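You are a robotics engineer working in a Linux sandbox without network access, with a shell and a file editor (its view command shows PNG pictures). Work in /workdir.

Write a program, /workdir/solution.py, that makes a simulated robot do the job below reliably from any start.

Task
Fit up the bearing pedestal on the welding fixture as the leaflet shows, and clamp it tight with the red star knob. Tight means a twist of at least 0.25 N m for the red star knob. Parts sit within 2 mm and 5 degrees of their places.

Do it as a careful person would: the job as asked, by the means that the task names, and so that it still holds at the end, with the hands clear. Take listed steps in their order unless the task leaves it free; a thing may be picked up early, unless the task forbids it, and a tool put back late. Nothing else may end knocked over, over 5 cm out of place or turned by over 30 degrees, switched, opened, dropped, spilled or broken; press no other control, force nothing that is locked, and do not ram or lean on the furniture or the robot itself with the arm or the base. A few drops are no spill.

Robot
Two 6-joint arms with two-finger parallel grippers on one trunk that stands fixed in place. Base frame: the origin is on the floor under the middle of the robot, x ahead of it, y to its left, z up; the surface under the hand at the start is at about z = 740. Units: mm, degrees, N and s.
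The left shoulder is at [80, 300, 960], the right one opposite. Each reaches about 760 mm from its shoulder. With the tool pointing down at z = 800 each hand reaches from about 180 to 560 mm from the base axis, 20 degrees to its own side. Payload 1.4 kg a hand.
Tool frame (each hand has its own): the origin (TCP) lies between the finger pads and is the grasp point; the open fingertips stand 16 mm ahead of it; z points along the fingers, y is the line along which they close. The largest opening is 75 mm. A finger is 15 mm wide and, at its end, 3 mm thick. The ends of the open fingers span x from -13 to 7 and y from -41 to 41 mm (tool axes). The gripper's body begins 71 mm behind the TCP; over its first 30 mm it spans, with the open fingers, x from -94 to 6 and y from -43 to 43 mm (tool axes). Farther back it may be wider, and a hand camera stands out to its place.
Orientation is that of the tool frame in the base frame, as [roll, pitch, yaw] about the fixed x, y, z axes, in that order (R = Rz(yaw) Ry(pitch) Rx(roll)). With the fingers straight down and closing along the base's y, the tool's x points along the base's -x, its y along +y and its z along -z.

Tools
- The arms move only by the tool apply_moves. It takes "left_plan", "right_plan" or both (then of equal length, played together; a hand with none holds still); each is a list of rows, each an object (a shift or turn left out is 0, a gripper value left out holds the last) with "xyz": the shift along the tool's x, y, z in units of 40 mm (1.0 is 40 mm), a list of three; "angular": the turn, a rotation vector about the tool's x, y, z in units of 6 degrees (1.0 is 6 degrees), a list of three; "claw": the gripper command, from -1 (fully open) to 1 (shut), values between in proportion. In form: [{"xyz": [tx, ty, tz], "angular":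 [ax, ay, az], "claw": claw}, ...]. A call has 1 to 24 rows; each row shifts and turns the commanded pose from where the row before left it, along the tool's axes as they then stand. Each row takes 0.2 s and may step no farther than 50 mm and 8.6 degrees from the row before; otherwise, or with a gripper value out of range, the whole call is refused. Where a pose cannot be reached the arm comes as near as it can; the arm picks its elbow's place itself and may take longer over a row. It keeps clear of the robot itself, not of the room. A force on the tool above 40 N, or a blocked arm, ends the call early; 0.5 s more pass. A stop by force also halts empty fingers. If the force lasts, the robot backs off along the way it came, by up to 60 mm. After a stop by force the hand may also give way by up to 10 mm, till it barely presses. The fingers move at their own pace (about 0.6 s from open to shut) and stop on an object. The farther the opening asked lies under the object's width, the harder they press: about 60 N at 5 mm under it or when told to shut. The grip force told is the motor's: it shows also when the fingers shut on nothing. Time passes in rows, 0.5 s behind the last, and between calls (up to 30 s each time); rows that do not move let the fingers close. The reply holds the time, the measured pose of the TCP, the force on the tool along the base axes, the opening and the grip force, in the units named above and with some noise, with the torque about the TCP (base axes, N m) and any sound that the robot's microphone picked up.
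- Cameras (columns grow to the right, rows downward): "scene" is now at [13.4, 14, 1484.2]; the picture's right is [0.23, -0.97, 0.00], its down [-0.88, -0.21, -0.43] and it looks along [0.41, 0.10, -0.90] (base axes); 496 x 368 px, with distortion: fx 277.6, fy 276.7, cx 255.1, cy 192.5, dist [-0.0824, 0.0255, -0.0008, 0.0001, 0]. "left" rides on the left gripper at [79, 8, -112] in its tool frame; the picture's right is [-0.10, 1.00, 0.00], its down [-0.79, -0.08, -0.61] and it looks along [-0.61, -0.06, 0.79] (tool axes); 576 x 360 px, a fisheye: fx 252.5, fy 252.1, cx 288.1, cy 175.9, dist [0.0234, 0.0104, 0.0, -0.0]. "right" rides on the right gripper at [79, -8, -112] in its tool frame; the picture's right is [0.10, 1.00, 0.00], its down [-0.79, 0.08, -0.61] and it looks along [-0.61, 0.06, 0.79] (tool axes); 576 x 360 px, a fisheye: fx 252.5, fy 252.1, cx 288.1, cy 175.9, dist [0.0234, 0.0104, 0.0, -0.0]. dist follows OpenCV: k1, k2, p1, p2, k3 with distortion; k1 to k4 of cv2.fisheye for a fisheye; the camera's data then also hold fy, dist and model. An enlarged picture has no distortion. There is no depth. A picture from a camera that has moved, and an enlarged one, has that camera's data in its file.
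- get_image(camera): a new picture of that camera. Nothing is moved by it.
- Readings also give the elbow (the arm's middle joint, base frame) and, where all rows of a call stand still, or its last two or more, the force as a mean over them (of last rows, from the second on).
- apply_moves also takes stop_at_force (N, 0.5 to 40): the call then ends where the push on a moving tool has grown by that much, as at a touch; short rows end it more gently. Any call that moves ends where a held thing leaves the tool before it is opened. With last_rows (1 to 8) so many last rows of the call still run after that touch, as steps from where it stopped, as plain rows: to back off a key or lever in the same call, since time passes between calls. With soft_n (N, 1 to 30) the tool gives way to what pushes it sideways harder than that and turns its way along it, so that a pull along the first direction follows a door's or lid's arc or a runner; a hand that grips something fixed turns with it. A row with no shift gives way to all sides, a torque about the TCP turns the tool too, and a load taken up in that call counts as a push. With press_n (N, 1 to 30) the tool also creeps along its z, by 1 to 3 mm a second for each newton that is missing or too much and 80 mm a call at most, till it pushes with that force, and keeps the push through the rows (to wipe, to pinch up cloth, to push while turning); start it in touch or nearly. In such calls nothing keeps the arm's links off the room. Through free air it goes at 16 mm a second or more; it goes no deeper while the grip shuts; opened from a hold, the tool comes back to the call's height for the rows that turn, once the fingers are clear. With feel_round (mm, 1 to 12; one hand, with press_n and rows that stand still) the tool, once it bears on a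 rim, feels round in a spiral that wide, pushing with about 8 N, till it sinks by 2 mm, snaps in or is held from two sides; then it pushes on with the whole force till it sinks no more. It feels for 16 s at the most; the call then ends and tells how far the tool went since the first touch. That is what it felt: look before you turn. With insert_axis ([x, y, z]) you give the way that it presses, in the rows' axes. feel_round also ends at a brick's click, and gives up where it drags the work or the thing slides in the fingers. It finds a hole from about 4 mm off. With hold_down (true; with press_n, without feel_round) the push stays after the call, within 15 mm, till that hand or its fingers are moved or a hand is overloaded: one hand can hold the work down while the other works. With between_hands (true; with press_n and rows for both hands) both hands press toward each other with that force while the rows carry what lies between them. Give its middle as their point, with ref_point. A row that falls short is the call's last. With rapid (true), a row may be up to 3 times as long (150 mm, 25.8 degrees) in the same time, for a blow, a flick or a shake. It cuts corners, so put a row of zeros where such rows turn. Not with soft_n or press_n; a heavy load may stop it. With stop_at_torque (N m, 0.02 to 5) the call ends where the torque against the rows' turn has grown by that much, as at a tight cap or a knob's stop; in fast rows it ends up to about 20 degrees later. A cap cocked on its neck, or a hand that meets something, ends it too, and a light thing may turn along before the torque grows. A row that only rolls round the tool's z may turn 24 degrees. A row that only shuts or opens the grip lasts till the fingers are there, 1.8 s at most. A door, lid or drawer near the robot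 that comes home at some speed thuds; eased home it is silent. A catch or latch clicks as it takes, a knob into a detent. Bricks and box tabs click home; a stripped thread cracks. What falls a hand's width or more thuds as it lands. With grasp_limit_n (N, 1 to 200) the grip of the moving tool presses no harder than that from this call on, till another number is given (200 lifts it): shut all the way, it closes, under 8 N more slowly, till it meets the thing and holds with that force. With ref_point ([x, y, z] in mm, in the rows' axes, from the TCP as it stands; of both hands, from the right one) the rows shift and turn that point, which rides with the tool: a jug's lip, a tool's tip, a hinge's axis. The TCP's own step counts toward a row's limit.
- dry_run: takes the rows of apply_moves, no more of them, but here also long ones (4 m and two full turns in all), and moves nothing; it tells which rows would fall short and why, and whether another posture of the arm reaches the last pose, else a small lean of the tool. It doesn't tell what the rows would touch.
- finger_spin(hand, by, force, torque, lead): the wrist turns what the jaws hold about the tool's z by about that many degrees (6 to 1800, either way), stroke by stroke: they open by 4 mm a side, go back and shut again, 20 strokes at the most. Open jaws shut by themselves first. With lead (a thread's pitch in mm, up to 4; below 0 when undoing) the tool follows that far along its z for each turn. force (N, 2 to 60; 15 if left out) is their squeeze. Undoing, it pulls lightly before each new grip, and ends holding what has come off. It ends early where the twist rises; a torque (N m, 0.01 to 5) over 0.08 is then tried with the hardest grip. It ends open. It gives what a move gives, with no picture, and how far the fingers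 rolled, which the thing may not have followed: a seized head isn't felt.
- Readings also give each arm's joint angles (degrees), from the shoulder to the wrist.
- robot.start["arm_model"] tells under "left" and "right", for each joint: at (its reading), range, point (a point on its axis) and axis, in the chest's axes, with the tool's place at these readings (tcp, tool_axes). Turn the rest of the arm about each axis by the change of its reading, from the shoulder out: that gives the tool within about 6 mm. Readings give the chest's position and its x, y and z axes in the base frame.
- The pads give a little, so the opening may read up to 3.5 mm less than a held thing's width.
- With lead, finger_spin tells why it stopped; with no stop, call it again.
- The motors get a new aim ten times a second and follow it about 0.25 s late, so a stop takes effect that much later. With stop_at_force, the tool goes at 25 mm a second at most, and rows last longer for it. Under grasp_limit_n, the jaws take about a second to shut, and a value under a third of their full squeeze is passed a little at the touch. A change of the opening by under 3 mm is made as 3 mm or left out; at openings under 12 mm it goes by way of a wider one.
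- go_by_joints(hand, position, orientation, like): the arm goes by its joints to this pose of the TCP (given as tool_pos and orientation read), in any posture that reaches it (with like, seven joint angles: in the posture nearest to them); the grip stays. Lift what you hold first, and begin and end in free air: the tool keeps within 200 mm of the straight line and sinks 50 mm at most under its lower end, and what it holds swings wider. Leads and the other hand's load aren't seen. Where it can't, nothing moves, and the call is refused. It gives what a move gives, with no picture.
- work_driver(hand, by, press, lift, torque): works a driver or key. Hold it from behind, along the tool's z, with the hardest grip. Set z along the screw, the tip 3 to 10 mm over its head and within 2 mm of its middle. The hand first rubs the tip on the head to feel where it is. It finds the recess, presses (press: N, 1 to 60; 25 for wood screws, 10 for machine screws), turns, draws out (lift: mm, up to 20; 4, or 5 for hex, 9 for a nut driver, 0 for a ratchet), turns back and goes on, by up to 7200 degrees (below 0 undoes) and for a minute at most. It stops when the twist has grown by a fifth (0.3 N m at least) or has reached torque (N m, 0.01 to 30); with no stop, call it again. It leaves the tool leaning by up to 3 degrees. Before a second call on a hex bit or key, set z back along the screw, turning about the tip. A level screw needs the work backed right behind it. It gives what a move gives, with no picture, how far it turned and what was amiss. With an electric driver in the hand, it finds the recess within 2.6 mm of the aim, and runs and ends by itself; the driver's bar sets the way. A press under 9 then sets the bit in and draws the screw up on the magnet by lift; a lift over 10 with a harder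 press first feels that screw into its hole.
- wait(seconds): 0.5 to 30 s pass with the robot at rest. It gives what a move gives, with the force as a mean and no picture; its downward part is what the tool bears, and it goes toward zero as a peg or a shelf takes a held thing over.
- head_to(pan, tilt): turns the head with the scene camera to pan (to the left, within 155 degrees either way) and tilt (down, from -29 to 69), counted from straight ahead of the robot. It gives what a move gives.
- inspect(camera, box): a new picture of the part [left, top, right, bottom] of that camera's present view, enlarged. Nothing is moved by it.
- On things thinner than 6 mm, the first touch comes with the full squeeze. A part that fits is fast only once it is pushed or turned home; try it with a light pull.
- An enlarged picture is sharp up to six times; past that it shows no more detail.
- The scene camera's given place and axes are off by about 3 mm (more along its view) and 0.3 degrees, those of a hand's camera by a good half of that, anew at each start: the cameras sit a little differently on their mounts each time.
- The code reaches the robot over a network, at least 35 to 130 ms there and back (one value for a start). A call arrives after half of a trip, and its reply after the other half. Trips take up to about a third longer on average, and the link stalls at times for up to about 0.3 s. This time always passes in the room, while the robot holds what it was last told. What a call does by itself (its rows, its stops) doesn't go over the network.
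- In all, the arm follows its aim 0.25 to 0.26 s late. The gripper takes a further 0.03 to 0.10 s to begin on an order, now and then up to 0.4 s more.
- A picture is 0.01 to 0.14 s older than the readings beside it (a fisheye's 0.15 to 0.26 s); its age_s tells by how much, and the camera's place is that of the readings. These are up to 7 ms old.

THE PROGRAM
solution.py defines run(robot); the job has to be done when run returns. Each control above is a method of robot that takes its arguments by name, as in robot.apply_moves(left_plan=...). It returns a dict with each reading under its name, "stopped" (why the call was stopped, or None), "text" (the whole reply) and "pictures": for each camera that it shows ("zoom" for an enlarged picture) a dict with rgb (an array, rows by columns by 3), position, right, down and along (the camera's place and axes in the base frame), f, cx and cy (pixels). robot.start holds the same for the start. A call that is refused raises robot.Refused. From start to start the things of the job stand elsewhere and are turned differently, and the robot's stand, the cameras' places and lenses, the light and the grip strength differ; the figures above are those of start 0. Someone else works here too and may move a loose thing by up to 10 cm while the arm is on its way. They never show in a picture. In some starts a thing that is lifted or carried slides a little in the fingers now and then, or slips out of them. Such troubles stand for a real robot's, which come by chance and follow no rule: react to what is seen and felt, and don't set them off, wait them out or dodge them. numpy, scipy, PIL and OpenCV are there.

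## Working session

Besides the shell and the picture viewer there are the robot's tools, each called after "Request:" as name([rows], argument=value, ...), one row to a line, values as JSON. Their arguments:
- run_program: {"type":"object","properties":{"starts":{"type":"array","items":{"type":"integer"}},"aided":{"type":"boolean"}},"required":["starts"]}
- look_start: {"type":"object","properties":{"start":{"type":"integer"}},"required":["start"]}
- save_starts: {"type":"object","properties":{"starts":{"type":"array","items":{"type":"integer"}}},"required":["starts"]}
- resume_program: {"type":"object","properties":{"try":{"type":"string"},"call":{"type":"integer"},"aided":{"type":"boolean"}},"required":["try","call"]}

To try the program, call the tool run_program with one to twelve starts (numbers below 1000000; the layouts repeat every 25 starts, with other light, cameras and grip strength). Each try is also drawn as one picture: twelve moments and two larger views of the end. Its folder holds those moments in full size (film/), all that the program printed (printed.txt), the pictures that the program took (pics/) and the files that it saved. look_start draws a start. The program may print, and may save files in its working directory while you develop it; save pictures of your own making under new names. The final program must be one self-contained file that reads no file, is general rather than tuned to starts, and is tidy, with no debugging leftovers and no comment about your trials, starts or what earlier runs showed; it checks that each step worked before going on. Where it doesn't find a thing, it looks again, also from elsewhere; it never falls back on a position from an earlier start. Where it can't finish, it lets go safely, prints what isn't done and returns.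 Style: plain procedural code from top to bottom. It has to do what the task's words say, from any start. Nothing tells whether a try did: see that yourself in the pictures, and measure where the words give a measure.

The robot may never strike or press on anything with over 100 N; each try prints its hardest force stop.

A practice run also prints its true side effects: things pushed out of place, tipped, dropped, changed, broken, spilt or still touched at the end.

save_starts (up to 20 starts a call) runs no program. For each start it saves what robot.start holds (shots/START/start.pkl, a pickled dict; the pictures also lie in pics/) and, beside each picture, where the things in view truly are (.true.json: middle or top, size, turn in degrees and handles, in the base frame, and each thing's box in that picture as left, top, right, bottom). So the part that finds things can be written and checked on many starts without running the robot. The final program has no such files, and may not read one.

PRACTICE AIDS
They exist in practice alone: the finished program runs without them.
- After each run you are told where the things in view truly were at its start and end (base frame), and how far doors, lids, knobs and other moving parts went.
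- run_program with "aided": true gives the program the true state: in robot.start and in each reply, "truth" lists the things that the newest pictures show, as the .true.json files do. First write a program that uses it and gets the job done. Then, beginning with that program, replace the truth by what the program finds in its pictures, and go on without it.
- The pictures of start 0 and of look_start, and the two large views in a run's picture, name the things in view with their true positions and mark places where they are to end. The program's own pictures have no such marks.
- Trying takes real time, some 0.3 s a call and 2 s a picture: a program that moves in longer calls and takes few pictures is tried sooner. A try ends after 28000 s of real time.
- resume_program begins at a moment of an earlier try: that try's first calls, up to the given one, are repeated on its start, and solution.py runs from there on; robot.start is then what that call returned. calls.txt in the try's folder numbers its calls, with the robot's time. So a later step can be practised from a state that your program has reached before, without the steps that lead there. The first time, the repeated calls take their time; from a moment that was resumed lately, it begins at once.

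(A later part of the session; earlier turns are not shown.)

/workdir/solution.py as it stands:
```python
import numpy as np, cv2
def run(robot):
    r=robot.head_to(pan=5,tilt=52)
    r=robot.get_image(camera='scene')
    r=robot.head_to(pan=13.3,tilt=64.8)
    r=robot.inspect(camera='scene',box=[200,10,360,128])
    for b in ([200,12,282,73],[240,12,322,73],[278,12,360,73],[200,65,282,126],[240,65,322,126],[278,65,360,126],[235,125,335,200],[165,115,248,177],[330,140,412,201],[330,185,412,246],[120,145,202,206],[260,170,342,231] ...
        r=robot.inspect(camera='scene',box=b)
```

View /tmp/a.png

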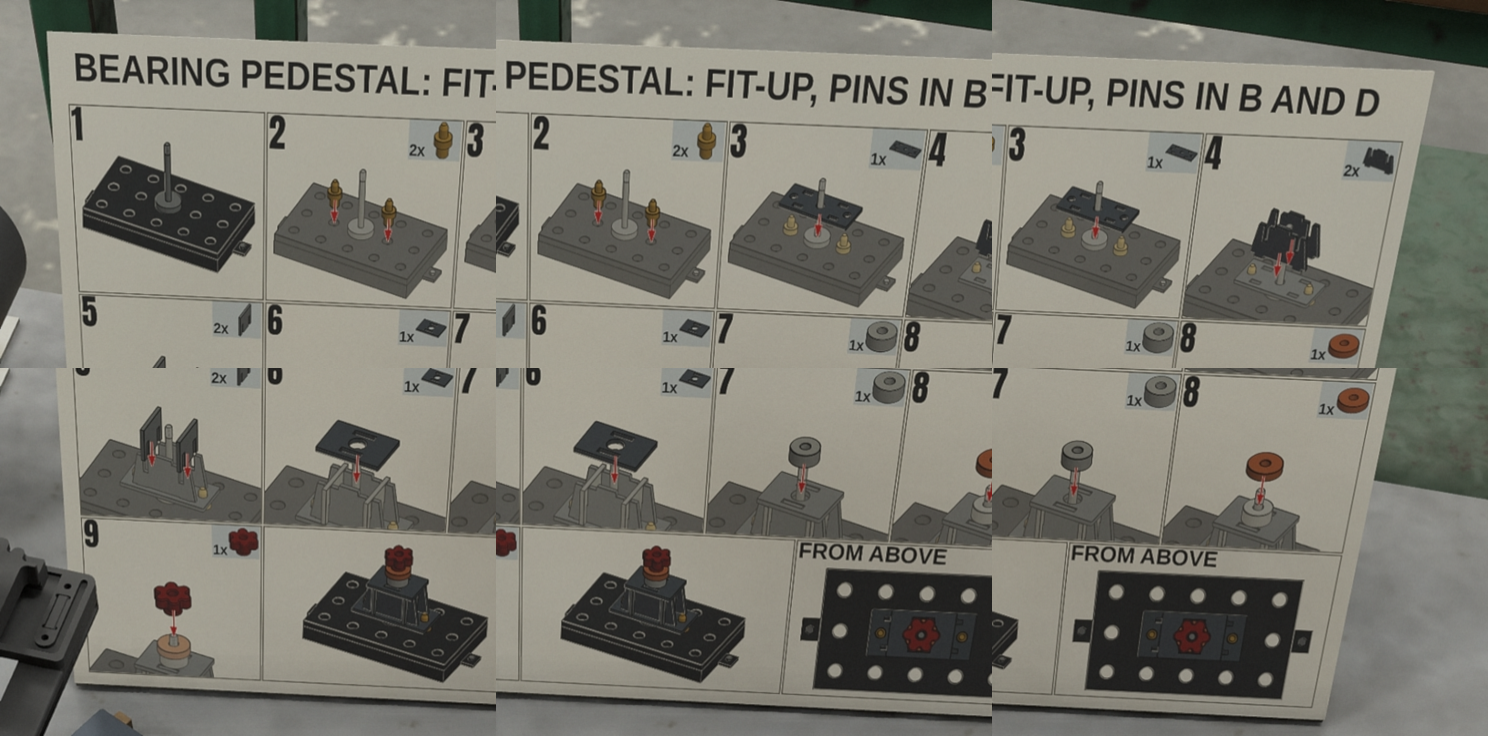

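View /tmp/b.png

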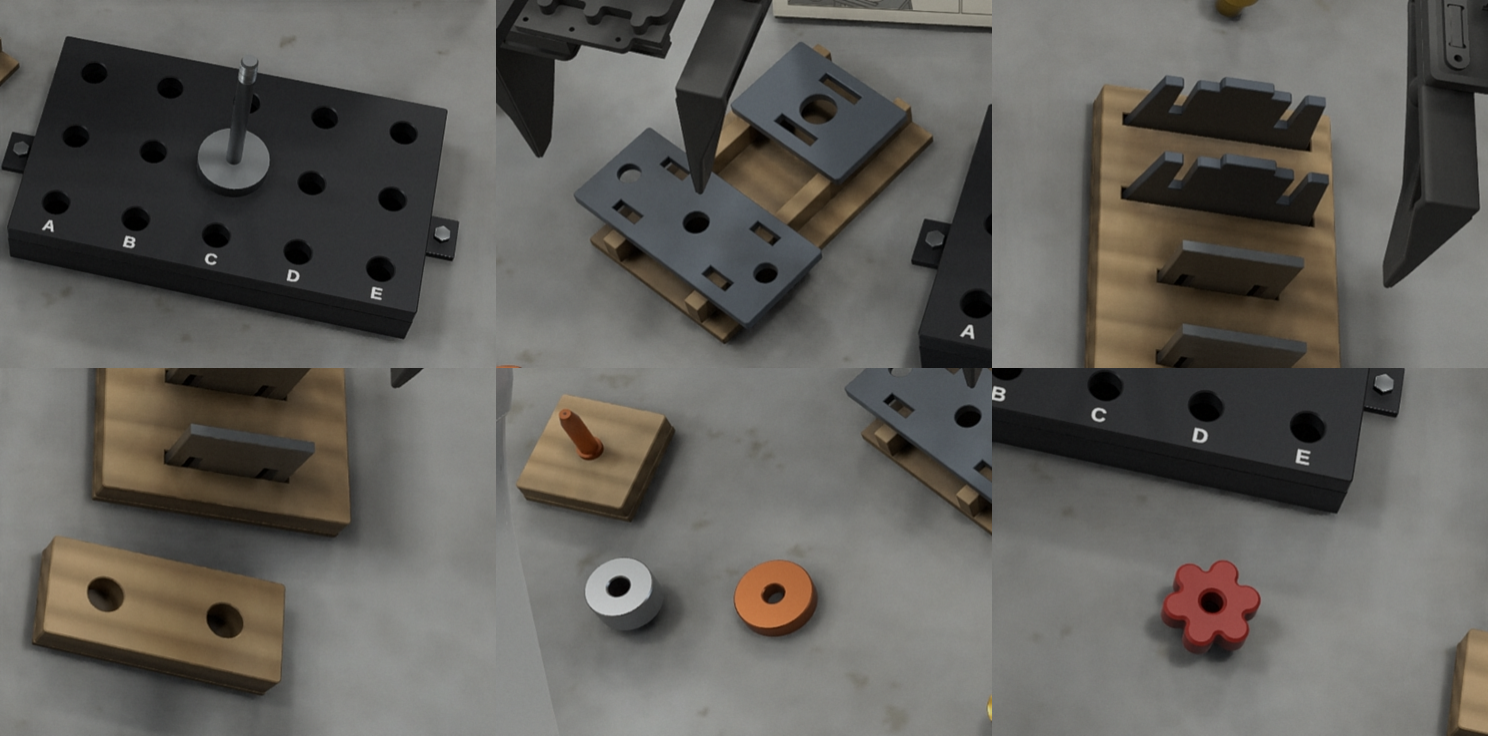

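```bash
cd /workdir; python3 - <<'EOF'
import json,pickle,numpy as np
from collections import defaultdict
D=defaultdict(list)
for i in range(20):
    s=pickle.load(open(f'shots/{i}/start.pkl','rb'))
    T={}
    for c in ('scene','left','right'):
        for t in json.load(open(f'shots/{i}/pics/000_{c}.true.json'))['things']:
            T[(t['name'],tuple(t['centre']))]=t
    print(i,s['left_tool_pos'],s['right_tool_pos'],s['head pan, tilt'],s['chest position'], s['pictures']['scene']['f'],s['pictures']['left']['f'],s['pictures']['scene']['rgb'].shape,s['pictures']['left']['rgb'].shape)
    for (n,c),t in T.items(): D[n].append((i,*[int(x) for x in c],int(t['yaw']),t['tilt'],tuple(t['size'])))
for n,v in D.items():
    print(n,set(x[-1] for x in v),set(x[-2] for x in v))
    if n in('side plate','cross web','new tip','top plate'):continue
    print('   ',' '.join(f'{x[0]}:({x[1]},{x[2]},{x[3]},{x[4]})' for x in v))
print(s['arm_model'])
EOF
```

```text
0 [399.8, 300.7, 885.2] [400.1, -299.3, 884.7] [13.3, 64.8] [0.0, -0.2, 959.9] 277.6 252.5 (368, 496, 3) (360, 576, 3)
1 [400.6, 301.7, 884.8] [400.4, -301.2, 884.7] [4.2, 63.6] [-0.0, -0.1, 960.0] 275.9 252.5 (368, 496, 3) (360, 576, 3)
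2 [400.3, 301.6, 884.3] [400.1, -301.3, 884.3] [3.6, 53.9] [-0.1, -0.0, 959.8] 216.6 252.5 (368, 496, 3) (360, 576, 3)
3 [399.9, 301.4, 884.8] [399.9, -302.1, 884.6] [2.8, 68.2] [0.1, -0.0, 960.0] 232.6 252.5 (368, 496, 3) (360, 576, 3)
4 [400.1, 301.4, 884.5] [400.2, -301.6, 885.0] [-20.1, 63.1] [-0.1, -0.0, 959.9] 211.3 252.5 (368, 496, 3) (360, 576, 3)
5 [309.0, 298.5, 884.3] [206.7, -616.7, 884.6] [-18.7, 63.8] [0.0, -0.1, 960.0] 276.8 252.5 (368, 496, 3) (360, 576, 3)
6 [400.3, 302.1, 885.4] [399.8, -299.5, 884.5] [-4.2, 51.2] [0.1, -0.1, 960.0] 265.0 252.5 (368, 496, 3) (360, 576, 3)
7 [399.8, 301.4, 885.0] [400.4, -300.9, 884.6] [-8.3, 57.4] [0.0, 0.1, 959.9] 254.1 252.5 (368, 496, 3) (360, 576, 3)
8 [400.4, 301.4, 885.1] [399.9, -301.9, 884.3] [15.8, 56.1] [0.1, 0.0, 960.1] 267.1 252.5 (368, 496, 3) (360, 576, 3)
9 [400.4, 302.3, 885.0] [399.8, -301.8, 884.6] [-15.5, 64.0] [-0.0, 0.3, 959.8] 227.6 252.5 (368, 496, 3) (360, 576, 3)
10 [400.2, 301.4, 885.0] [400.5, -301.1, 884.3] [-10.8, 56.7] [-0.0, -0.1, 960.0] 229.6 252.5 (368, 496, 3) (360, 576, 3)
11 [400.3, 299.0, 885.1] [252.9, -596.9, 885.9] [2.6, 66.6] [-0.0, 0.1, 960.0] 273.5 252.5 (368, 496, 3) (360, 576, 3)
12 [308.9, 301.4, 887.4] [398.0, -300.8, 885.7] [-27.5, 48.5] [-0.1, 0.1, 960.0] 220.4 252.5 (368, 496, 3) (360, 576, 3)
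13 [400.3, 301.7, 885.6] [397.0, -299.0, 885.0] [1.2, 61.4] [-0.1, 0.0, 959.9] 219.2 252.5 (368, 496, 3) (360, 576, 3)
14 [400.2, 300.0, 884.7] [400.3, -301.7, 884.2] [11.8, 54.8] [0.1, 0.0, 959.9] 208.0 252.5 (368, 496, 3) (360, 576, 3)
15 [400.7, 301.2, 884.6] [399.6, -301.4, 884.5] [-1.1, 60.0] [0.1, -0.2, 959.9] 210.7 252.5 (368, 496, 3) (360, 576, 3)
16 [400.1, 298.9, 884.8] [399.8, -301.6, 884.6] [1.1, 68.8] [-0.1, -0.0, 959.9] 267.3 252.5 (368, 496, 3) (360, 576, 3)
17 [400.4, 301.1, 885.0] [288.1, -572.9, 885.7] [-15.1, 64.7] [-0.1, -0.2, 960.0] 240.0 252.5 (368, 496, 3) (360, 576, 3)
18 [400.0, 299.0, 884.6] [400.5, -301.0, 884.4] [-11.2, 54.3] [-0.1, 0.2, 960.0] 263.5 252.5 (368, 496, 3) (360, 576, 3)
19 [400.4, 300.6, 886.8] [396.9, -299.6, 885.4] [-16.3, 61.7] [0.2, -0.1, 960.0] 262.8 252.5 (368, 496, 3) (360, 576, 3)
locating pin {(24.0, 24.0, 44.0)} {0}
    0:(285,225,762,-144) 0:(634,-228,762,142) 1:(237,-295,762,57) 1:(566,-109,762,118) 2:(348,-413,762,132) 2:(337,-106,762,115) 3:(394,-405,762,170) 3:(272,-118,762,60) 4:(364,-178,762,43) 4:(567,-224,762,8) 5:(233,-127,762,179) 5:(283,-341,762,-92) 6:(468,48,762,55) 6:(487,-398,762,-125) 7:(341,-107,762,-98) 7:(292,-309,762,-36) 8:(295,-191,762,85) 8:(460,-100,762,178) 9:(266,-118,762,-16) 9:(662,-327,762,95) 10:(432,-111,762,70) 10:(649,-158,762,107) 11:(559,-74,762,7) 11:(362,-97,762,176) 12:(326,-183,762,125) 12:(335,-387,762,-13) 13:(559,-21,762,-107) 13:(620,1,762,68) 14:(277,-107,762,134) 14:(379,-358,762,-107) 15:(378,-405,762,-174) 15:(606,-383,762,132) 16:(277,-113,762,96) 16:(242,-236,762,125) 17:(400,-263,762,-55) 17:(294,-105,762,152) 18:(385,-243,762,-7) 18:(305,-182,762,23) 19:(558,-191,762,4) 19:(370,-466,762,29)
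foot plate {(128.0, 58.0, 6.0)} {0}
    0:(440,299,763,-116) 1:(373,215,763,-66) 2:(453,272,763,-70) 3:(367,245,763,-64) 4:(420,220,763,-72) 5:(424,-43,763,-105) 6:(562,246,763,-127) 7:(511,263,763,-94) 8:(424,245,763,-90) 9:(555,177,763,-92) 10:(426,220,763,-98) 11:(430,119,763,-116) 12:(458,-56,763,-90) 13:(353,323,763,-83) 14:(406,223,763,-54) 15:(470,257,763,-122) 16:(455,150,763,-95) 17:(504,97,763,-58) 18:(491,140,763,-89) 19:(370,143,763,-64)
top plate {(80.0, 58.0, 6.0)} {0}
side plate {(96.0, 6.0, 59.0)} {0}
cross web {(58.0, 6.0, 48.0)} {0}
turned boss {(34.0, 34.0, 22.0)} {0}
    0:(304,439,751,-27) 1:(255,280,751,-19) 2:(308,248,751,-155) 3:(564,217,751,-54) 4:(588,93,751,-40) 5:(602,-118,751,-98) 6:(366,27,751,106) 7:(400,-60,751,37) 8:(332,215,751,113) 9:(410,-53,751,145) 10:(297,204,751,-172) 11:(341,-32,751,134) 12:(334,-289,751,140) 13:(342,44,751,152) 14:(595,250,751,-53) 15:(374,17,751,-150) 16:(348,-136,751,172) 17:(547,245,751,174) 18:(336,250,751,152) 19:(241,-145,751,79)
copper clamp pad {(40.0, 40.0, 10.0)} {0}
    0:(323,367,745,9) 1:(574,132,745,94) 2:(622,113,745,56) 3:(306,63,745,129) 4:(568,8,745,-159) 5:(589,-192,745,12) 6:(412,-192,745,-76) 7:(470,141,745,-105) 8:(603,399,745,64) 9:(383,-153,745,-86) 10:(313,83,745,-99) 11:(277,207,745,-149) 12:(334,-76,745,117) 13:(261,-93,745,39) 14:(293,267,745,-9) 15:(337,-68,745,79) 16:(320,170,745,74) 17:(367,42,745,61) 18:(241,-218,745,-117) 19:(253,-1,745,99)
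red star knob {(46.0, 41.0, 26.0)} {0}
    0:(323,-31,753,-131) 1:(351,-51,753,-177) 2:(627,-83,753,52) 3:(292,-13,753,155) 4:(255,175,753,-66) 5:(375,106,753,-118) 6:(415,123,753,-89) 7:(358,140,753,-111) 8:(402,399,753,-176) 9:(318,88,753,-80) 10:(351,-15,753,123) 11:(268,-137,753,99) 12:(580,-180,753,120) 13:(592,294,753,45) 14:(356,-33,753,44) 15:(301,134,753,-24) 16:(315,-27,753,-4) 17:(299,130,753,39) 18:(338,94,753,-42) 19:(335,-141,753,-81)
plate rest {(100.0, 170.0, 20.0)} {0}
    0:(483,278,750,-116) 1:(417,234,750,-66) 2:(499,288,750,-70) 3:(410,266,750,-64) 4:(466,234,750,-72) 7:(559,260,750,-94) 8:(472,245,750,-90) 10:(473,213,750,-98) 13:(401,329,750,-83) 14:(445,251,750,-54) 15:(511,231,750,-122)
plate holder {(120.0, 180.0, 19.0)} {0}
    0:(466,-225,749,-86) 1:(533,-287,749,-85) 2:(521,-268,749,-96) 3:(520,-269,749,-120) 4:(490,-344,749,-110) 6:(550,-297,749,-87) 7:(559,-256,749,-119) 8:(563,-223,749,-89) 9:(504,-351,749,-80) 10:(525,-294,749,-96) 13:(476,-247,749,-96) 14:(519,-230,749,-83) 15:(498,-287,749,-87) 16:(530,-285,749,-84) 18:(460,-390,749,-81) 19:(470,-361,749,-84)
pin holder {(110.0, 50.0, 22.0)} {0}
    0:(315,-205,751,-90) 1:(315,-255,751,-90) 2:(365,-255,751,-90) 3:(315,-255,751,-90) 4:(315,-305,751,-90) 5:(315,-505,751,-90) 6:(415,-305,751,-90) 7:(365,-255,751,-90) 8:(365,-205,751,-90) 9:(365,-355,751,-90) 10:(365,-305,751,-90) 12:(315,-505,751,-90) 13:(315,-205,751,-90) 14:(315,-255,751,-90) 15:(365,-305,751,-90) 16:(315,-305,751,-90) 18:(315,-355,751,-90) 19:(315,-355,751,-90)
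new tip {(13.0, 13.0, 43.0)} {0}
tip holder {(60.0, 60.0, 15.0)} {0}
    0:(380,490,747,-90) 1:(380,440,747,-90) 2:(430,440,747,-90) 3:(380,440,747,-90) 4:(380,390,747,-90) 5:(380,190,747,-90) 6:(480,390,747,-90) 7:(430,440,747,-90) 8:(430,490,747,-90) 9:(430,340,747,-90) 10:(430,390,747,-90) 11:(380,340,747,-90) 12:(380,190,747,-90) 13:(380,490,747,-90) 14:(380,440,747,-90) 15:(430,390,747,-90) 16:(380,390,747,-90) 17:(430,340,747,-90) 18:(380,340,747,-90) 19:(380,340,747,-90)
gas nozzle {(32.0, 32.0, 76.0)} {0}
    5:(380,340,856,-90) 6:(480,540,856,-90) 11:(380,490,856,-90) 12:(380,340,856,-90) 17:(430,490,856,-90)
scrap tray {(100.0, 80.0, 28.0)} {0}
    5:(540,200,754,-90) 11:(540,350,754,-90) 16:(540,400,754,-90) 17:(590,350,754,-90)
burnt tip {(13.0, 13.0, 43.0)} {0}
    9:(430,490,869,-90) 11:(380,490,869,-90) 12:(380,340,869,-90) 17:(430,490,869,-90) 18:(380,490,869,-90) 19:(380,490,869,-90)
{'left': {'at': [0.06, 26.88, 0.0, 92.48, 60.12, 90.17, -0.61], 'range': [[-148.0, 173.0], [-88.0, 118.0], [0.0, 0.0], [2.0, 175.0], [-88.0, 88.0], [2.0, 178.0], [-118.0, 118.0]], 'point': [[60.0, 300.0, -40.9], [80.0, 300.0, 0.0], [80.0, 300.0, 0.0], [199.4, 299.8, 235.5], [442.3, 299.6, 167.6], [482.5, 299.6, 94.0], [443.3, 299.7, 58.3]], 'axis': [[0.0, 0.0, -1.0], [0.001, 1.0, 0.0], [0.0, 0.0, 0.0], [0.001, 1.0, 0.0], [0.001, 1.0, 0.0], [1.0, -0.001, 0.009], [-0.009, -0.003, 1.0]], 'slides': [False, False, False, False, False, False, False], 'tcp': [400.5, 300.6, -73.1], 'tool_axes': [[-0.9999, 0.0116, -0.009], [0.0116, 0.9999, 0.0031], [0.009, 0.003, -1.0]]}, 'right': {'at': [-0.02, 26.99, 0.0, 92.86, 60.47, 89.67, -0.43], 'range': [[-148.0, 173.0], [-88.0, 118.0], [0.0, 0.0], [2.0, 175.0], [-88.0, 88.0], [2.0, 178.0], [-118.0, 118.0]], 'point': [[60.0, -300.0, -40.9], [80.0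, -300.0, 0.0], [80.0, -300.0, 0.0], [199.8, -300.0, 235.2], [442.2, -300.1, 165.4], [481.3, -300.2, 91.1], [441.6, -300.0, 56.1]], 'axis': [[0.0, 0.0, 1.0], [0.0004, 1.0, 0.0], [0.0, 0.0, 0.0], [0.0004, 1.0, 0.0], [0.0004, 1.0, 0.0], [-1.0, 0.0004, 0.0055], [-0.0055, 0.0057, -1.0]], 'slides': [False, False, False, False, False, False, False], 'tcp': [396.8, -299.5, -74.7], 'tool_axes': [[-1.0, -0.0071, 0.0055], [-0.0071, 1.0, 0.0057], [-0.0055, 0.0057, -1.0]]}}
```

View /tmp/m1.png

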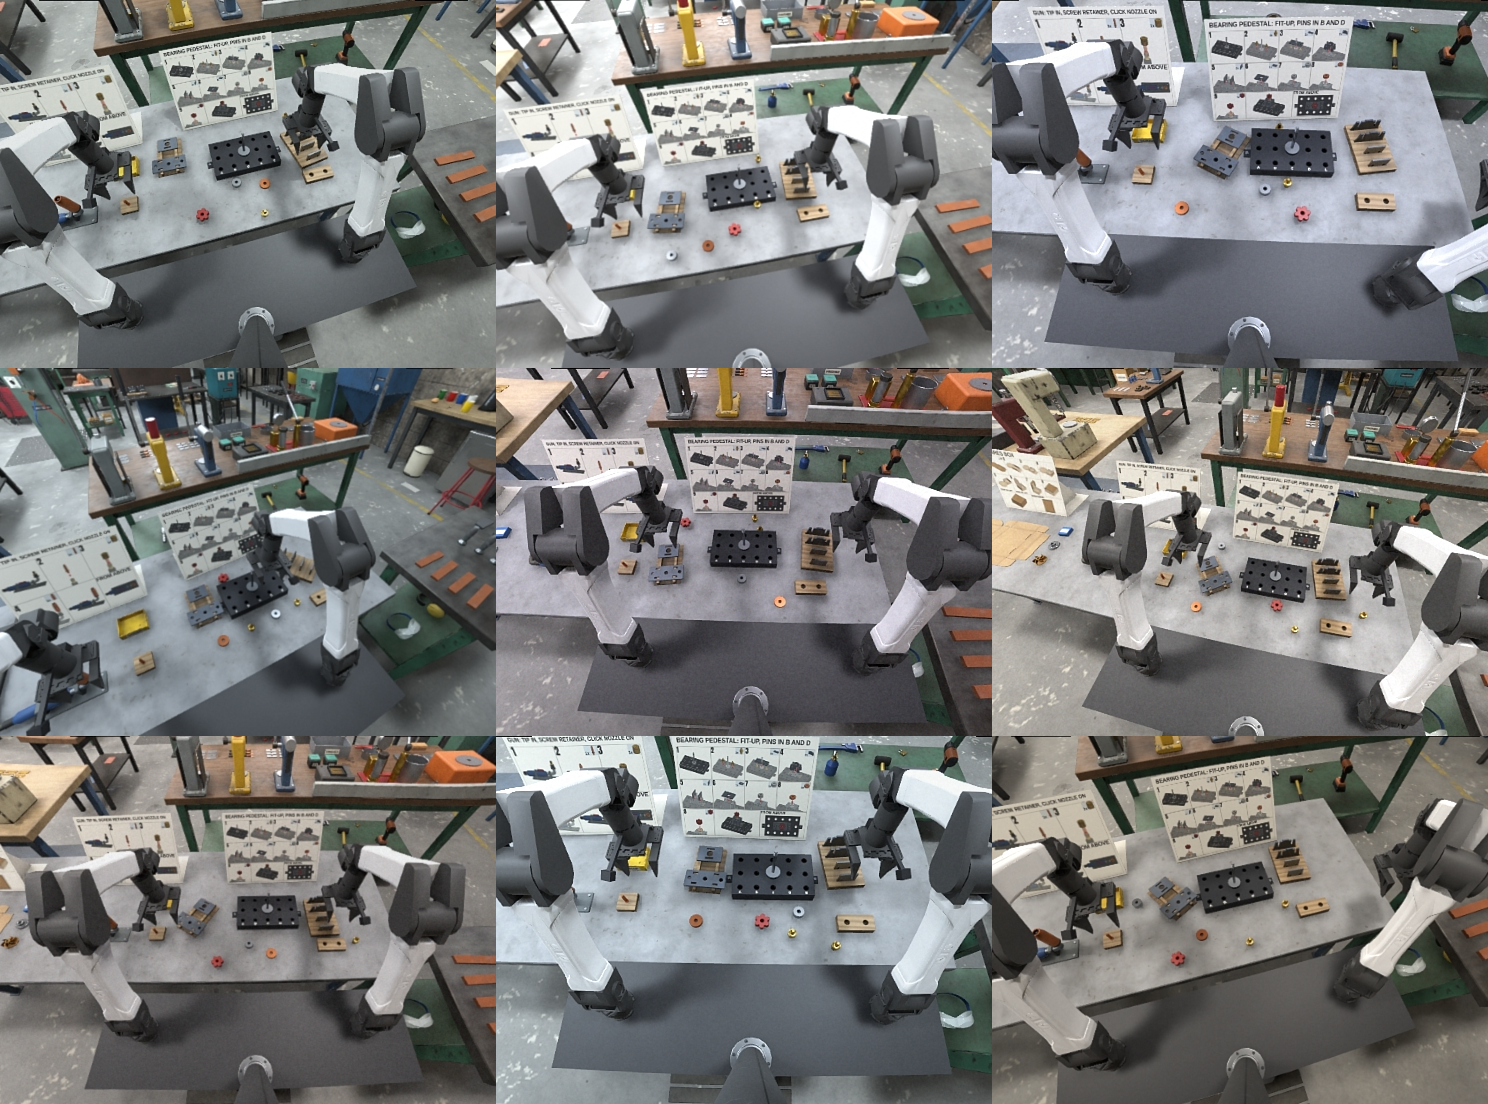

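```bash
mkdir -p /workdir/dev; cd /workdir
cat > dev/base.py <<'EOF'
import numpy as np, cv2, pickle, time
from scipy.spatial.transform import Rotation as Rot
np.set_printoptions(precision=2,suppress=True,linewidth=170)
def pose(R,p):
    T=np.eye(4);T[:3,:3]=R;T[:3,3]=p;return T
def reading(r,h):
    return pose(Rot.from_euler('xyz',r[h+'_orientation'],degrees=True).as_matrix(),r[h+'_tool_pos'])
def rv(R): return Rot.from_matrix(R).as_rotvec(degrees=True)
def rm(v): return Rot.from_rotvec(np.array(v,float),degrees=True).as_matrix()
DOWN=np.diag([-1.,1,-1])
def tool(p,yaw=0,tilt=0):
    return pose(rm([0,0,yaw])@rm([0,-tilt,0])@DOWN,p)
def rows_to(A,B,step=30,turn=6,claw=None,n=None):
    w=rv(A[:3,:3].T@B[:3,:3]);d=B[:3,3]-A[:3,3]
    if n is None: n=max(1,int(np.ceil(max(np.linalg.norm(d)/step,np.linalg.norm(w)/turn))))
    rows=[]
    for i in range(n):
        R=A[:3,:3]@rm(w*i/n)
        row={'xyz':(R.T@d/n/40).tolist(),'angular':(w/n/6).tolist()}
        if claw is not None: row['claw']=claw
        rows.append(row)
    return rows
def diff(A,B): return np.r_[B[:3,3]-A[:3,3],rv(B[:3,:3]@A[:3,:3].T)]
EOF
cat dev/base.py - > solution.py <<'EOF'
def run(robot):
    h='right'
    C=reading(robot.start,h)
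    def go(B,**k):
        nonlocal C
        rows=rows_to(C,B,**k)
        t0=time.time()
        r=robot.apply_moves(**{h+'_plan':rows})
        C=B
        print('t',r['t'],'cmd',C[:3,3],'err',diff(C,reading(r,h)),np.array(r[h+'_joint angles']),np.array(r[h+'_ft_force']),r['stopped'],'%.1fs'%(time.time()-t0))
        return r
    r=go(C); print(r['text'],r.keys(),list(r.get('pictures',{}).keys()))
    go(C);go(C)
    go(tool([420,-100,920],30,15));go(C);go(C);go(C)
    for ax in range(3):
        for s,n in((1,6),(-1,12),(1,6)):
            for i in range(n):
                B=C.copy();B[ax,3]+=s*1.5;go(B)
        print()
EOF
```

```text
(no output)
```

Request:
run_program(starts=[0])

```text
start 0: the program ran to its end; ended at 61 s after 79 calls; force stops 0; side effects: none; picture: runs/004_start0/film.png
truly, at the start (base frame, mm): locating pin middle [285.0, 225.0, 762.0], turned -144.0 degrees; locating pin middle [634.0, -228.0, 762.0], turned 142.0 degrees; foot plate middle [440.0, 299.0, 763.0], turned -116.0 degrees; top plate middle [526.0, 257.0, 763.0], turned -116.0 degrees; side plate middle [489.0, -224.0, 774.0], turned -86.0 degrees; cross web middle [397.0, -230.0, 769.0], turned -86.0 degrees; side plate middle [535.0, -221.0, 774.0], turned -86.0 degrees; cross web middle [443.0, -227.0, 769.0], turned -86.0 degrees; turned boss middle [304.0, 439.0, 751.0], turned -27.0 degrees; copper clamp pad middle [323.0, 367.0, 745.0], turned 9.0 degrees; red star knob middle [323.0, -31.0, 753.0], turned -131.0 degrees; plate rest middle [483.0, 278.0, 750.0], turned -116.0 degrees; plate holder middle [466.0, -225.0, 749.0], turned -86.0 degrees; pin holder middle [315.0, -205.0, 751.0], turned -90.0 degrees; new tip middle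 [380.0, 490.0, 767.0], turned -90.0 degrees; tip holder middle [380.0, 490.0, 747.0], turned -90.0 degrees
truly, at the end (base frame, mm): locating pin middle [285.0, 225.0, 762.0], turned -144.0 degrees; locating pin middle [634.0, -228.0, 762.0], turned 142.0 degrees; foot plate middle [440.0, 299.0, 763.0], turned -116.0 degrees; top plate middle [526.0, 257.0, 763.0], turned -116.0 degrees; side plate middle [489.0, -224.0, 774.0], turned -86.0 degrees; cross web middle [397.0, -230.0, 769.0], turned -86.0 degrees; side plate middle [535.0, -221.0, 774.0], turned -86.0 degrees; cross web middle [443.0, -227.0, 769.0], turned -86.0 degrees; turned boss middle [304.0, 439.0, 751.0], turned -27.0 degrees; copper clamp pad middle [323.0, 367.0, 745.0], turned 9.0 degrees; red star knob middle [323.0, -31.0, 753.0], turned -131.0 degrees; plate rest middle [483.0, 278.0, 750.0], turned -116.0 degrees; plate holder middle [466.0, -225.0, 749.0], turned -86.0 degrees; new tip middle [380.0, 490.0, 767.0], turned -90.0 degrees; pin holder middle [315.0, -205.0, 751.0], turned -90.0 degrees; tip holder middle [380.0, 490.0, 747.0], turned -90.0 degrees
 0.6 -0.3] None 0.4s
t 48.1 cmd [ 420.  -100.   927.5] err [ 0.9   0.4   0.1   0.28 -0.3   0.33] [29.  27.1  0.  82.1 55.4 89.6 -1.2] [-1.6 -1.8 -0.8] None 0.5s
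t 48.8 cmd [ 420. -100.  926.] err [-0.1  -0.5   0.5   0.13 -0.04  0.23] [29.  27.1  0.  82.4 55.4 89.6 -1.2] [2.4 0.7 1.9] None 0.3s
t 49.6 cmd [ 420.  -100.   924.5] err [-0.8  -1.    0.8   0.03  0.13  0.33] [29.  27.1  0.  82.6 55.4 89.6 -1.2] [1.9 1.6 2. ] None 0.4s
t 50.3 cmd [ 420. -100.  923.] err [-1.5  -1.1   1.2  -0.02  0.22  0.33] [29.  27.1  0.  82.9 55.2 89.6 -1.2] [2.6 0.3 1.9] None 0.4s
t 51.1 cmd [ 420.  -100.   921.5] err [-1.9  -0.9   1.5  -0.02  0.22  0.33] [29.1 27.1  0.  83.1 55.  89.6 -1.2] [2.2 0.9 1.5] None 0.3s
t 51.8 cmd [ 420. -100.  920.] err [-1.5  -0.6   1.9   0.03  0.13  0.23] [29.  27.1  0.  83.4 54.6 89.6 -1.2] [-0.9 -0.2  2.6] None 0.4s
t 52.6 cmd [ 420.  -100.   918.5] err [-1.5   0.    2.3   0.08  0.05  0.33] [29.1 27.1  0.  83.6 54.3 89.6 -1.1] [-0.2 -0.4  1.7] None 0.3s
t 53.3 cmd [ 420. -100.  917.] err [-2.5  -0.1   1.8   0.03  0.13  0.33] [29.2 27.1  0.  84.  53.9 89.6 -1.1] [ 0.5 -0.2  1.8] None 0.5s
t 54.2 cmd [ 420.  -100.   915.5] err [-1.6   0.1   1.9   0.03  0.13  0.33] [29.2 27.3  0.  84.2 53.6 89.6 -1.1] [-0.5 -0.8  1.8] None 0.4s
t 54.9 cmd [ 420. -100.  914.] err [-1.7  -0.9   2.    0.03  0.13  0.13] [29.  27.2  0.  84.5 53.3 89.6 -1.1] [1.3 1.1 1.6] None 0.4s
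t 55.7 cmd [ 420.  -100.   912.5] err [-1.3  -0.7   3.3   0.03  0.13  0.13] [29.  27.3  0.  84.5 53.2 89.6 -1.1] [-0.9 -0.5  2.5] None 0.4s
t 56.4 cmd [ 420. -100.  911.] err [-0.8  -0.6   2.6   0.03  0.13  0.13] [29.  27.5  0.  84.8 52.8 89.6 -1.1] [-0.6 -0.3  2.3] None 0.4s
t 57.2 cmd [ 420.  -100.   912.5] err [-0.6  -0.2   1.2   0.08  0.05  0.13] [29.  27.5  0.  84.8 52.8 89.6 -1.1] [-0.1 -1.   0.3] None 0.4s
t 58.0 cmd [ 420. -100.  914.] err [-0.1  -0.1   0.2   0.18 -0.12  0.13] [29.  27.5  0.  84.6 52.8 89.6 -1.1] [-2.7 -1.8 -1. ] None 0.3s
t 58.7 cmd [ 420.  -100.   915.5] err [ 0.1   0.5  -0.6   0.23 -0.21  0.23] [29.1 27.5  0.  84.5 52.8 89.6 -1.1] [-4.7 -1.9 -2.3] None 0.5s
t 59.5 cmd [ 420. -100.  917.] err [-0.1   0.2  -1.8   0.18 -0.12  0.13] [29.  27.4  0.  84.5 52.9 89.6 -1.1] [-1.8 -0.6 -2.7] None 0.4s
t 60.2 cmd [ 420.  -100.   918.5] err [ 0.5   0.   -1.5   0.23 -0.21  0.13] [29.  27.4  0.  84.1 53.2 89.6 -1.1] [-2.7 -1.1 -2.1] None 0.4s
t 61.0 cmd [ 420. -100.  920.] err [ 1.4   1.1  -0.6   0.28 -0.3   0.13] [29.  27.5  0.  83.5 53.6 89.6 -1.1] [-3.  -2.1 -2. ] None 0.4s
```

```bash
cd /workdir; sed -n '1p;19,78p' runs/004_start0/printed.txt | cut -c1-420 | sed 's/None.*s$//; s/cmd//' ; ls runs/004_start0/pics | wc -l; head -5 runs/004_start0/calls.txt | cut -c1-300
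```

```text
t 0.7  [ 400.1 -299.3  884.7] err [0. 0. 0. 0. 0. 0.] [ 0.1 26.9  0.  93.  59.6 90.  -0.4] [-0.4 -0.2 -0.6] 
right_joint angles: [0.1, 26.9, 0.0, 93.0, 59.6, 90.0, -0.4]
right_elbow: [198.9, -300.0, 1195.0]
right joints allow a turn about the tool's z of: [120.0, -120.0]
chest position: [0.0, -0.2, 959.9]
chest axes: [[1.0, 0.0, 0.0], [0.0, 1.0, 0.0], [0.0, 0.0, 1.0]]
head pan, tilt: [13.3, 64.8] dict_keys(['stopped', 'text', 't', 'left_tool_pos', 'left_orientation', 'left_ft_force', 'left_mean force', 'left_torque', 'left_opening', 'left_gripper_force', 'left_joint angles', 'left_elbow', 'right_tool_pos', 'right_orientation', 'right_ft_force', 'right_mean force', 'right_torque', 'right_opening', 'right_gripper_force', 'right_joint angles', 'right_elbow', "right joints allow a tur
t 1.5  [ 400.1 -299.3  884.7] err [0. 0. 0. 0. 0. 0.] [ 0.1 26.9  0.  93.  59.6 90.  -0.4] [ 0.5  0.2 -0.3] 
t 2.2  [ 400.1 -299.3  884.7] err [0. 0. 0. 0. 0. 0.] [ 0.1 26.9  0.  93.  59.6 90.  -0.4] [ 0.1 -0.5  0.1] 
t 4.3  [ 420. -100.  920.] err [-3.4   0.5   0.9   0.32  0.41 -0.37] [29.1 27.   0.  83.8 54.4 89.4 -0.4] [-5.5 -2.7 -1.6] 
t 5.0  [ 420. -100.  920.] err [-3.5   0.7   0.9   0.32  0.41 -0.27] [29.2 27.   0.  83.8 54.4 89.4 -0.4] [-0.7 -1.2  0.4] 
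t 5.8  [ 420. -100.  920.] err [-3.5   0.7   0.9   0.32  0.41 -0.27] [29.2 27.   0.  83.8 54.4 89.4 -0.4] [-2.9 -2.   0.5] 
t 6.6  [ 420. -100.  920.] err [-3.5   0.7   0.9   0.32  0.41 -0.27] [29.2 27.   0.  83.8 54.4 89.4 -0.4] [-1.8 -0.3  0.4] 
t 7.3  [ 421.5 -100.   920. ] err [-3.4   1.1   0.4   0.37  0.33 -0.37] [29.1 27.3  0.  83.4 54.4 89.4 -0.4] [-5.8 -2.9 -1.6] 
t 8.1  [ 423. -100.  920.] err [-2.7   1.6   0.7   0.42  0.24 -0.27] [29.  27.7  0.  82.9 54.4 89.4 -0.5] [-5.9 -3.2 -1.7] 
t 8.8  [ 424.5 -100.   920. ] err [-1.6   1.7   1.2   0.48 -0.07 -0.3 ] [28.9 28.   0.  82.3 54.5 89.4 -0.7] [-7.5 -3.1 -1.8] 
t 9.6  [ 426. -100.  920.] err [-2.    1.8   1.    0.48 -0.07 -0.3 ] [28.8 28.2  0.  82.  54.5 89.4 -0.8] [-7.  -2.7 -1.9] 
t 10.3  [ 427.5 -100.   920. ] err [-0.5   1.1   1.5   0.63 -0.33 -0.29] [28.6 28.5  0.  81.5 54.5 89.4 -1. ] [-6.3 -2.6 -1.9] 
t 11.1  [ 429. -100.  920.] err [ 0.3   1.6   1.7   0.6  -0.46 -0.32] [28.5 28.9  0.  80.8 54.6 89.4 -1.1] [-6.8 -2.9 -1.9] 
t 11.8  [ 427.5 -100.   920. ] err [ 1.4   1.4   1.7   0.55 -0.38 -0.32] [28.5 28.8  0.  80.9 54.7 89.4 -1.1] [2.6 2.  0.9] 
t 12.6  [ 426. -100.  920.] err [ 1.    1.8   0.4   0.4  -0.12 -0.12] [28.7 28.8  0.  81.3 54.6 89.4 -1.1] [4.3 2.4 0.9] 
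t 13.3  [ 424.5 -100.   920. ] err [ 1.5   1.6  -0.4   0.3   0.06 -0.12] [28.7 28.7  0.  81.5 54.6 89.4 -1.1] [ 5.7  2.8 -0.3] 
t 14.1  [ 423. -100.  920.] err [ 0.3   0.4  -1.4   0.15  0.32 -0.12] [28.7 28.4  0.  82.2 54.6 89.4 -1.1] [6.3 4.  1. ] 
t 14.8  [ 421.5 -100.   920. ] err [-0.6   0.   -1.2   0.1   0.4   0.08] [28.9 28.   0.  82.7 54.6 89.4 -1.1] [6.7 2.6 0.4] 
t 15.6  [ 420. -100.  920.] err [-1.9  -0.3  -2.   -0.05  0.66  0.18] [29.  27.7  0.  83.4 54.5 89.4 -1. ] [6.5 3.  1.2] 
t 16.4  [ 418.5 -100.   920. ] err [-1.3  -0.3  -1.7   0.    0.58  0.18] [29.1 27.5  0.  83.6 54.4 89.4 -1. ] [7.2 2.7 0.6] 
t 17.1  [ 417. -100.  920.] err [-1.5  -0.5  -1.7  -0.05  0.66  0.28] [29.2 27.1  0.  84.2 54.3 89.4 -1. ] [6.4 2.8 1. ] 
t 17.9  [ 415.5 -100.   920. ] err [-1.1  -0.7  -2.2  -0.    0.58  0.38] [29.2 26.8  0.  84.7 54.  89.4 -1. ] [6.3 2.5 1.1] 
t 18.6  [ 414. -100.  920.] err [-1.7  -1.2  -1.1  -0.    0.58  0.38] [29.3 26.4  0.  85.2 54.  89.4 -0.9] [6.6 3.4 0.2] 
t 19.4  [ 412.5 -100.   920. ] err [-1.   -1.   -1.6  -0.    0.58  0.38] [29.4 26.2  0.  85.5 53.8 89.5 -0.9] [6.  3.9 0.5] 
t 20.1  [ 411. -100.  920.] err [-1.2  -1.6  -1.5  -0.    0.58  0.38] [29.5 25.9  0.  86.  53.7 89.5 -0.8] [6.3 2.2 1.4] 
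t 20.9  [ 412.5 -100.   920. ] err [-2.4  -1.5  -1.7   0.    0.58  0.28] [29.4 25.9  0.  85.9 53.7 89.5 -0.8] [-0.2 -0.6 -0.4] 
t 21.6  [ 414. -100.  920.] err [-1.8  -1.2  -0.4   0.15  0.32  0.18] [29.3 26.   0.  85.5 53.7 89.5 -0.8] [-3.3 -2.3 -1.2] 
t 22.4  [ 415.5 -100.   920. ] err [-2.3  -1.3   0.2   0.2   0.23  0.18] [29.3 26.   0.  85.4 53.7 89.5 -0.8] [-6.  -2.9 -1.5] 
t 23.1  [ 417. -100.  920.] err [-1.   -0.3   0.9   0.35 -0.03  0.08] [29.2 26.4  0.  84.7 53.7 89.5 -0.8] [-6.  -3.  -1.9] 
t 23.9  [ 418.5 -100.   920. ] err [-1.4   0.4   0.7   0.4  -0.12  0.08] [29.2 26.7  0.  84.4 53.7 89.5 -0.8] [-5.7 -2.9 -1.4] 
t 24.6  [ 420. -100.  920.] err [-1.6   1.1   0.4   0.4  -0.12  0.08] [29.1 27.   0.  84.  53.7 89.5 -0.8] [-5.4 -2.4 -1.3] 

t 25.4  [420.  -98.5 920. ] err [ 0.1   1.1   1.1   0.5  -0.29  0.18] [29.3 27.2  0.  83.5 53.8 89.5 -0.8] [-5.9 -3.1 -1.5] 
t 26.1  [420. -97. 920.] err [ 0.8   1.1   0.6   0.55 -0.37  0.28] [29.4 27.5  0.  83.2 53.8 89.5 -0.8] [-6.3 -3.8 -2.3] 
t 26.9  [420.  -95.5 920. ] err [ 0.5   0.4   0.7   0.55 -0.37  0.38] [29.5 27.6  0.  83.1 53.8 89.5 -0.7] [-5.2 -4.9 -1. ] 
t 27.6  [420. -94. 920.] err [ 0.7   0.6   1.5   0.55 -0.37  0.38] [29.7 27.7  0.  82.7 54.  89.5 -0.6] [-6.3 -4.  -1.8] 
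t 28.4  [420.  -92.5 920. ] err [ 0.7   0.    0.9   0.55 -0.37  0.28] [29.8 27.8  0.  82.6 54.  89.6 -0.4] [-5.8 -4.1 -1.6] 
t 29.2  [420. -91. 920.] err [ 0.8   1.1   0.8   0.55 -0.37  0.28] [30.1 28.2  0.  82.1 54.1 89.6 -0.2] [-5.3 -4.8 -2.1] 
t 29.9  [420.  -92.5 920. ] err [ 1.    1.1   0.4   0.5  -0.29  0.18] [29.9 28.1  0.  82.3 54.1 89.6 -0.2] [2.6 1.9 1.1] 
t 30.7  [420. -94. 920.] err [ 0.7   2.2   0.1   0.45 -0.2   0.08] [29.9 28.1  0.  82.4 54.1 89.6 -0.2] [3.6 2.5 0.8] 
t 31.4  [420.  -95.5 920. ] err [ 0.1   2.2  -1.1   0.35 -0.03 -0.02] [29.7 28.1  0.  82.7 54.1 89.6 -0.2] [5.2 3.2 0.6] 
t 32.2  [420. -97. 920.] err [ 0.7   2.2  -1.    0.35 -0.03 -0.22] [29.5 28.1  0.  82.7 54.1 89.6 -0.2] [ 1.   1.5 -1.7] 
t 32.9  [420.  -98.5 920. ] err [ 0.2   1.7  -0.9   0.3   0.06 -0.32] [29.3 27.8  0.  83.  54.1 89.6 -0.2] [6.  5.1 1.4] 
t 33.7  [ 420. -100.  920.] err [ 0.1   1.1  -1.5   0.25  0.14 -0.42] [29.1 27.7  0.  83.3 54.1 89.6 -0.4] [5.4 3.7 0. ] 
t 34.5  [ 420.  -101.5  920. ] err [ 0.9   1.4  -1.1   0.17  0.1  -0.35] [28.9 27.6  0.  83.3 54.1 89.6 -0.6] [5.8 4.1 0.3] 
t 35.2  [ 420. -103.  920.] err [-0.1   0.9  -1.7   0.07  0.27 -0.35] [28.7 27.4  0.  83.7 54.  89.6 -0.8] [5.7 3.8 0.9] 
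t 36.0  [ 420.  -104.5  920. ] err [-0.3   0.8  -1.2   0.07  0.27 -0.35] [28.6 27.2  0.  84.  54.  89.6 -1. ] [5.6 3.9 0.7] 
t 36.7  [ 420. -106.  920.] err [-1.5  -0.3  -1.7  -0.11  0.4  -0.37] [28.3 27.   0.  84.4 54.  89.6 -1.2] [ 6.5  3.8 -0.1] 
t 37.5  [ 420.  -107.5  920. ] err [-1.2  -0.3  -1.5  -0.11  0.4  -0.37] [28.1 26.8  0.  84.6 54.  89.6 -1.4] [5.7 3.2 0.8] 
t 38.2  [ 420. -109.  920.] err [-1.3  -0.9  -2.1  -0.25  0.43 -0.5 ] [27.9 26.6  0.  84.9 54.  89.5 -1.6] [ 5.9  4.5 -0.2] 
t 39.0  [ 420.  -107.5  920. ] err [-1.7  -1.9  -1.9  -0.25  0.43 -0.4 ] [28.  26.7  0.  84.9 54.  89.6 -1.6] [ 0.8  0.2 -2.2] 
t 39.8  [ 420. -106.  920.] err [-2.1  -1.8  -1.7  -0.2   0.35 -0.2 ] [28.2 26.7  0.  84.8 54.  89.6 -1.6] [-0.9 -0.3 -2. ] 
t 40.5  [ 420.  -104.5  920. ] err [-2.5  -2.5  -1.7  -0.2   0.35 -0.1 ] [28.4 26.7  0.  84.8 54.  89.6 -1.5] [-1.6 -1.  -0.4] 
t 41.3  [ 420. -103.  920.] err [-1.9  -1.8  -0.6  -0.1   0.17  0.2 ] [28.6 26.7  0.  84.5 54.  89.6 -1.5] [-4.7 -3.5 -2.1] 
t 42.0  [ 420.  -101.5  920. ] err [-1.7 -1.7  0.2 -0.  -0.   0.3] [28.8 26.8  0.  84.2 54.  89.6 -1.5] [-5.7 -4.4 -2. ] 
6
1 0.7 s apply_moves
2 1.5 s apply_moves
3 2.2 s apply_moves
4 4.3 s apply_moves
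5 5.0 s apply_moves
```

```bash
cd /workdir; cat >> dev/base.py <<'EOF'
class Rig:
    def __init__(s,robot):
        s.robot=robot;s.C={h:reading(robot.start,h) for h in('left','right')};s.r=robot.start;s.log=[]
    def go(s,h,B,extra=0,opts={},**k):
        rows=rows_to(s.C[h],B,**k)+[{}]*extra
        for i in range(0,len(rows),24):
            r=s.robot.apply_moves(**{h+'_plan':rows[i:i+24]},**opts)
        s.C[h]=B;s.r=r
        return r
    def pic(s,cam,box=None,tag=''):
        r=s.robot.get_image(camera=cam) if box is None else s.robot.inspect(camera=cam,box=[float(b) for b in box])
        p=list(r['pictures'].values())[0]
        s.log.append(dict(tag=tag,cam=cam,box=box,pic=p,r={k:v for k,v in s.r.items() if k not in('pictures','text')},C=dict(s.C),truth=r.get('truth')))
        return p
    def dump(s,name='log.pkl'):
        pickle.dump(s.log,open(name,'wb'))
EOF
cat dev/base.py - > solution.py <<'EOF'
def run(robot):
    g=Rig(robot)
    def view(h,T,zooms=([144,0,432,180],)):
        r=g.go(h,T,extra=2)
        print(h,T[:3,3],diff(T,reading(r,h)),r[h+'_joint angles'],r['stopped'])
        g.pic(h)
        for z in zooms: g.pic(h,z)
    view('right',tool([470,-220,860],4,15),([192,30,384,150],[192,100,384,220]))
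    view('right',tool([440,-220,840],4,30),([192,60,384,180],[192,120,384,240]))
    view('right',tool([450,-220,920],4,10),())
    view('right',tool([470,-30,930],30,15),([144,20,432,200],))
    view('right',tool([490,0,930],80,15),([144,20,432,200],))
    view('right',tool([400,-300,930],0,0),())
    view('left',tool([480,280,860],-26,0),([160,0,416,160],[192,80,384,200]))
    view('left',tool([440,280,900],-26,0),())
    view('left',tool([300,225,800],0,10),([240,110,336,170],))
    view('left',tool([300,225,900],0,10),())
    view('left',tool([490,40,930],-30,15),([144,20,432,200],))
    view('left',tool([490,20,930],-90,15),([144,20,432,200],))
    g.dump()
EOF
```

```text
(no output)
```

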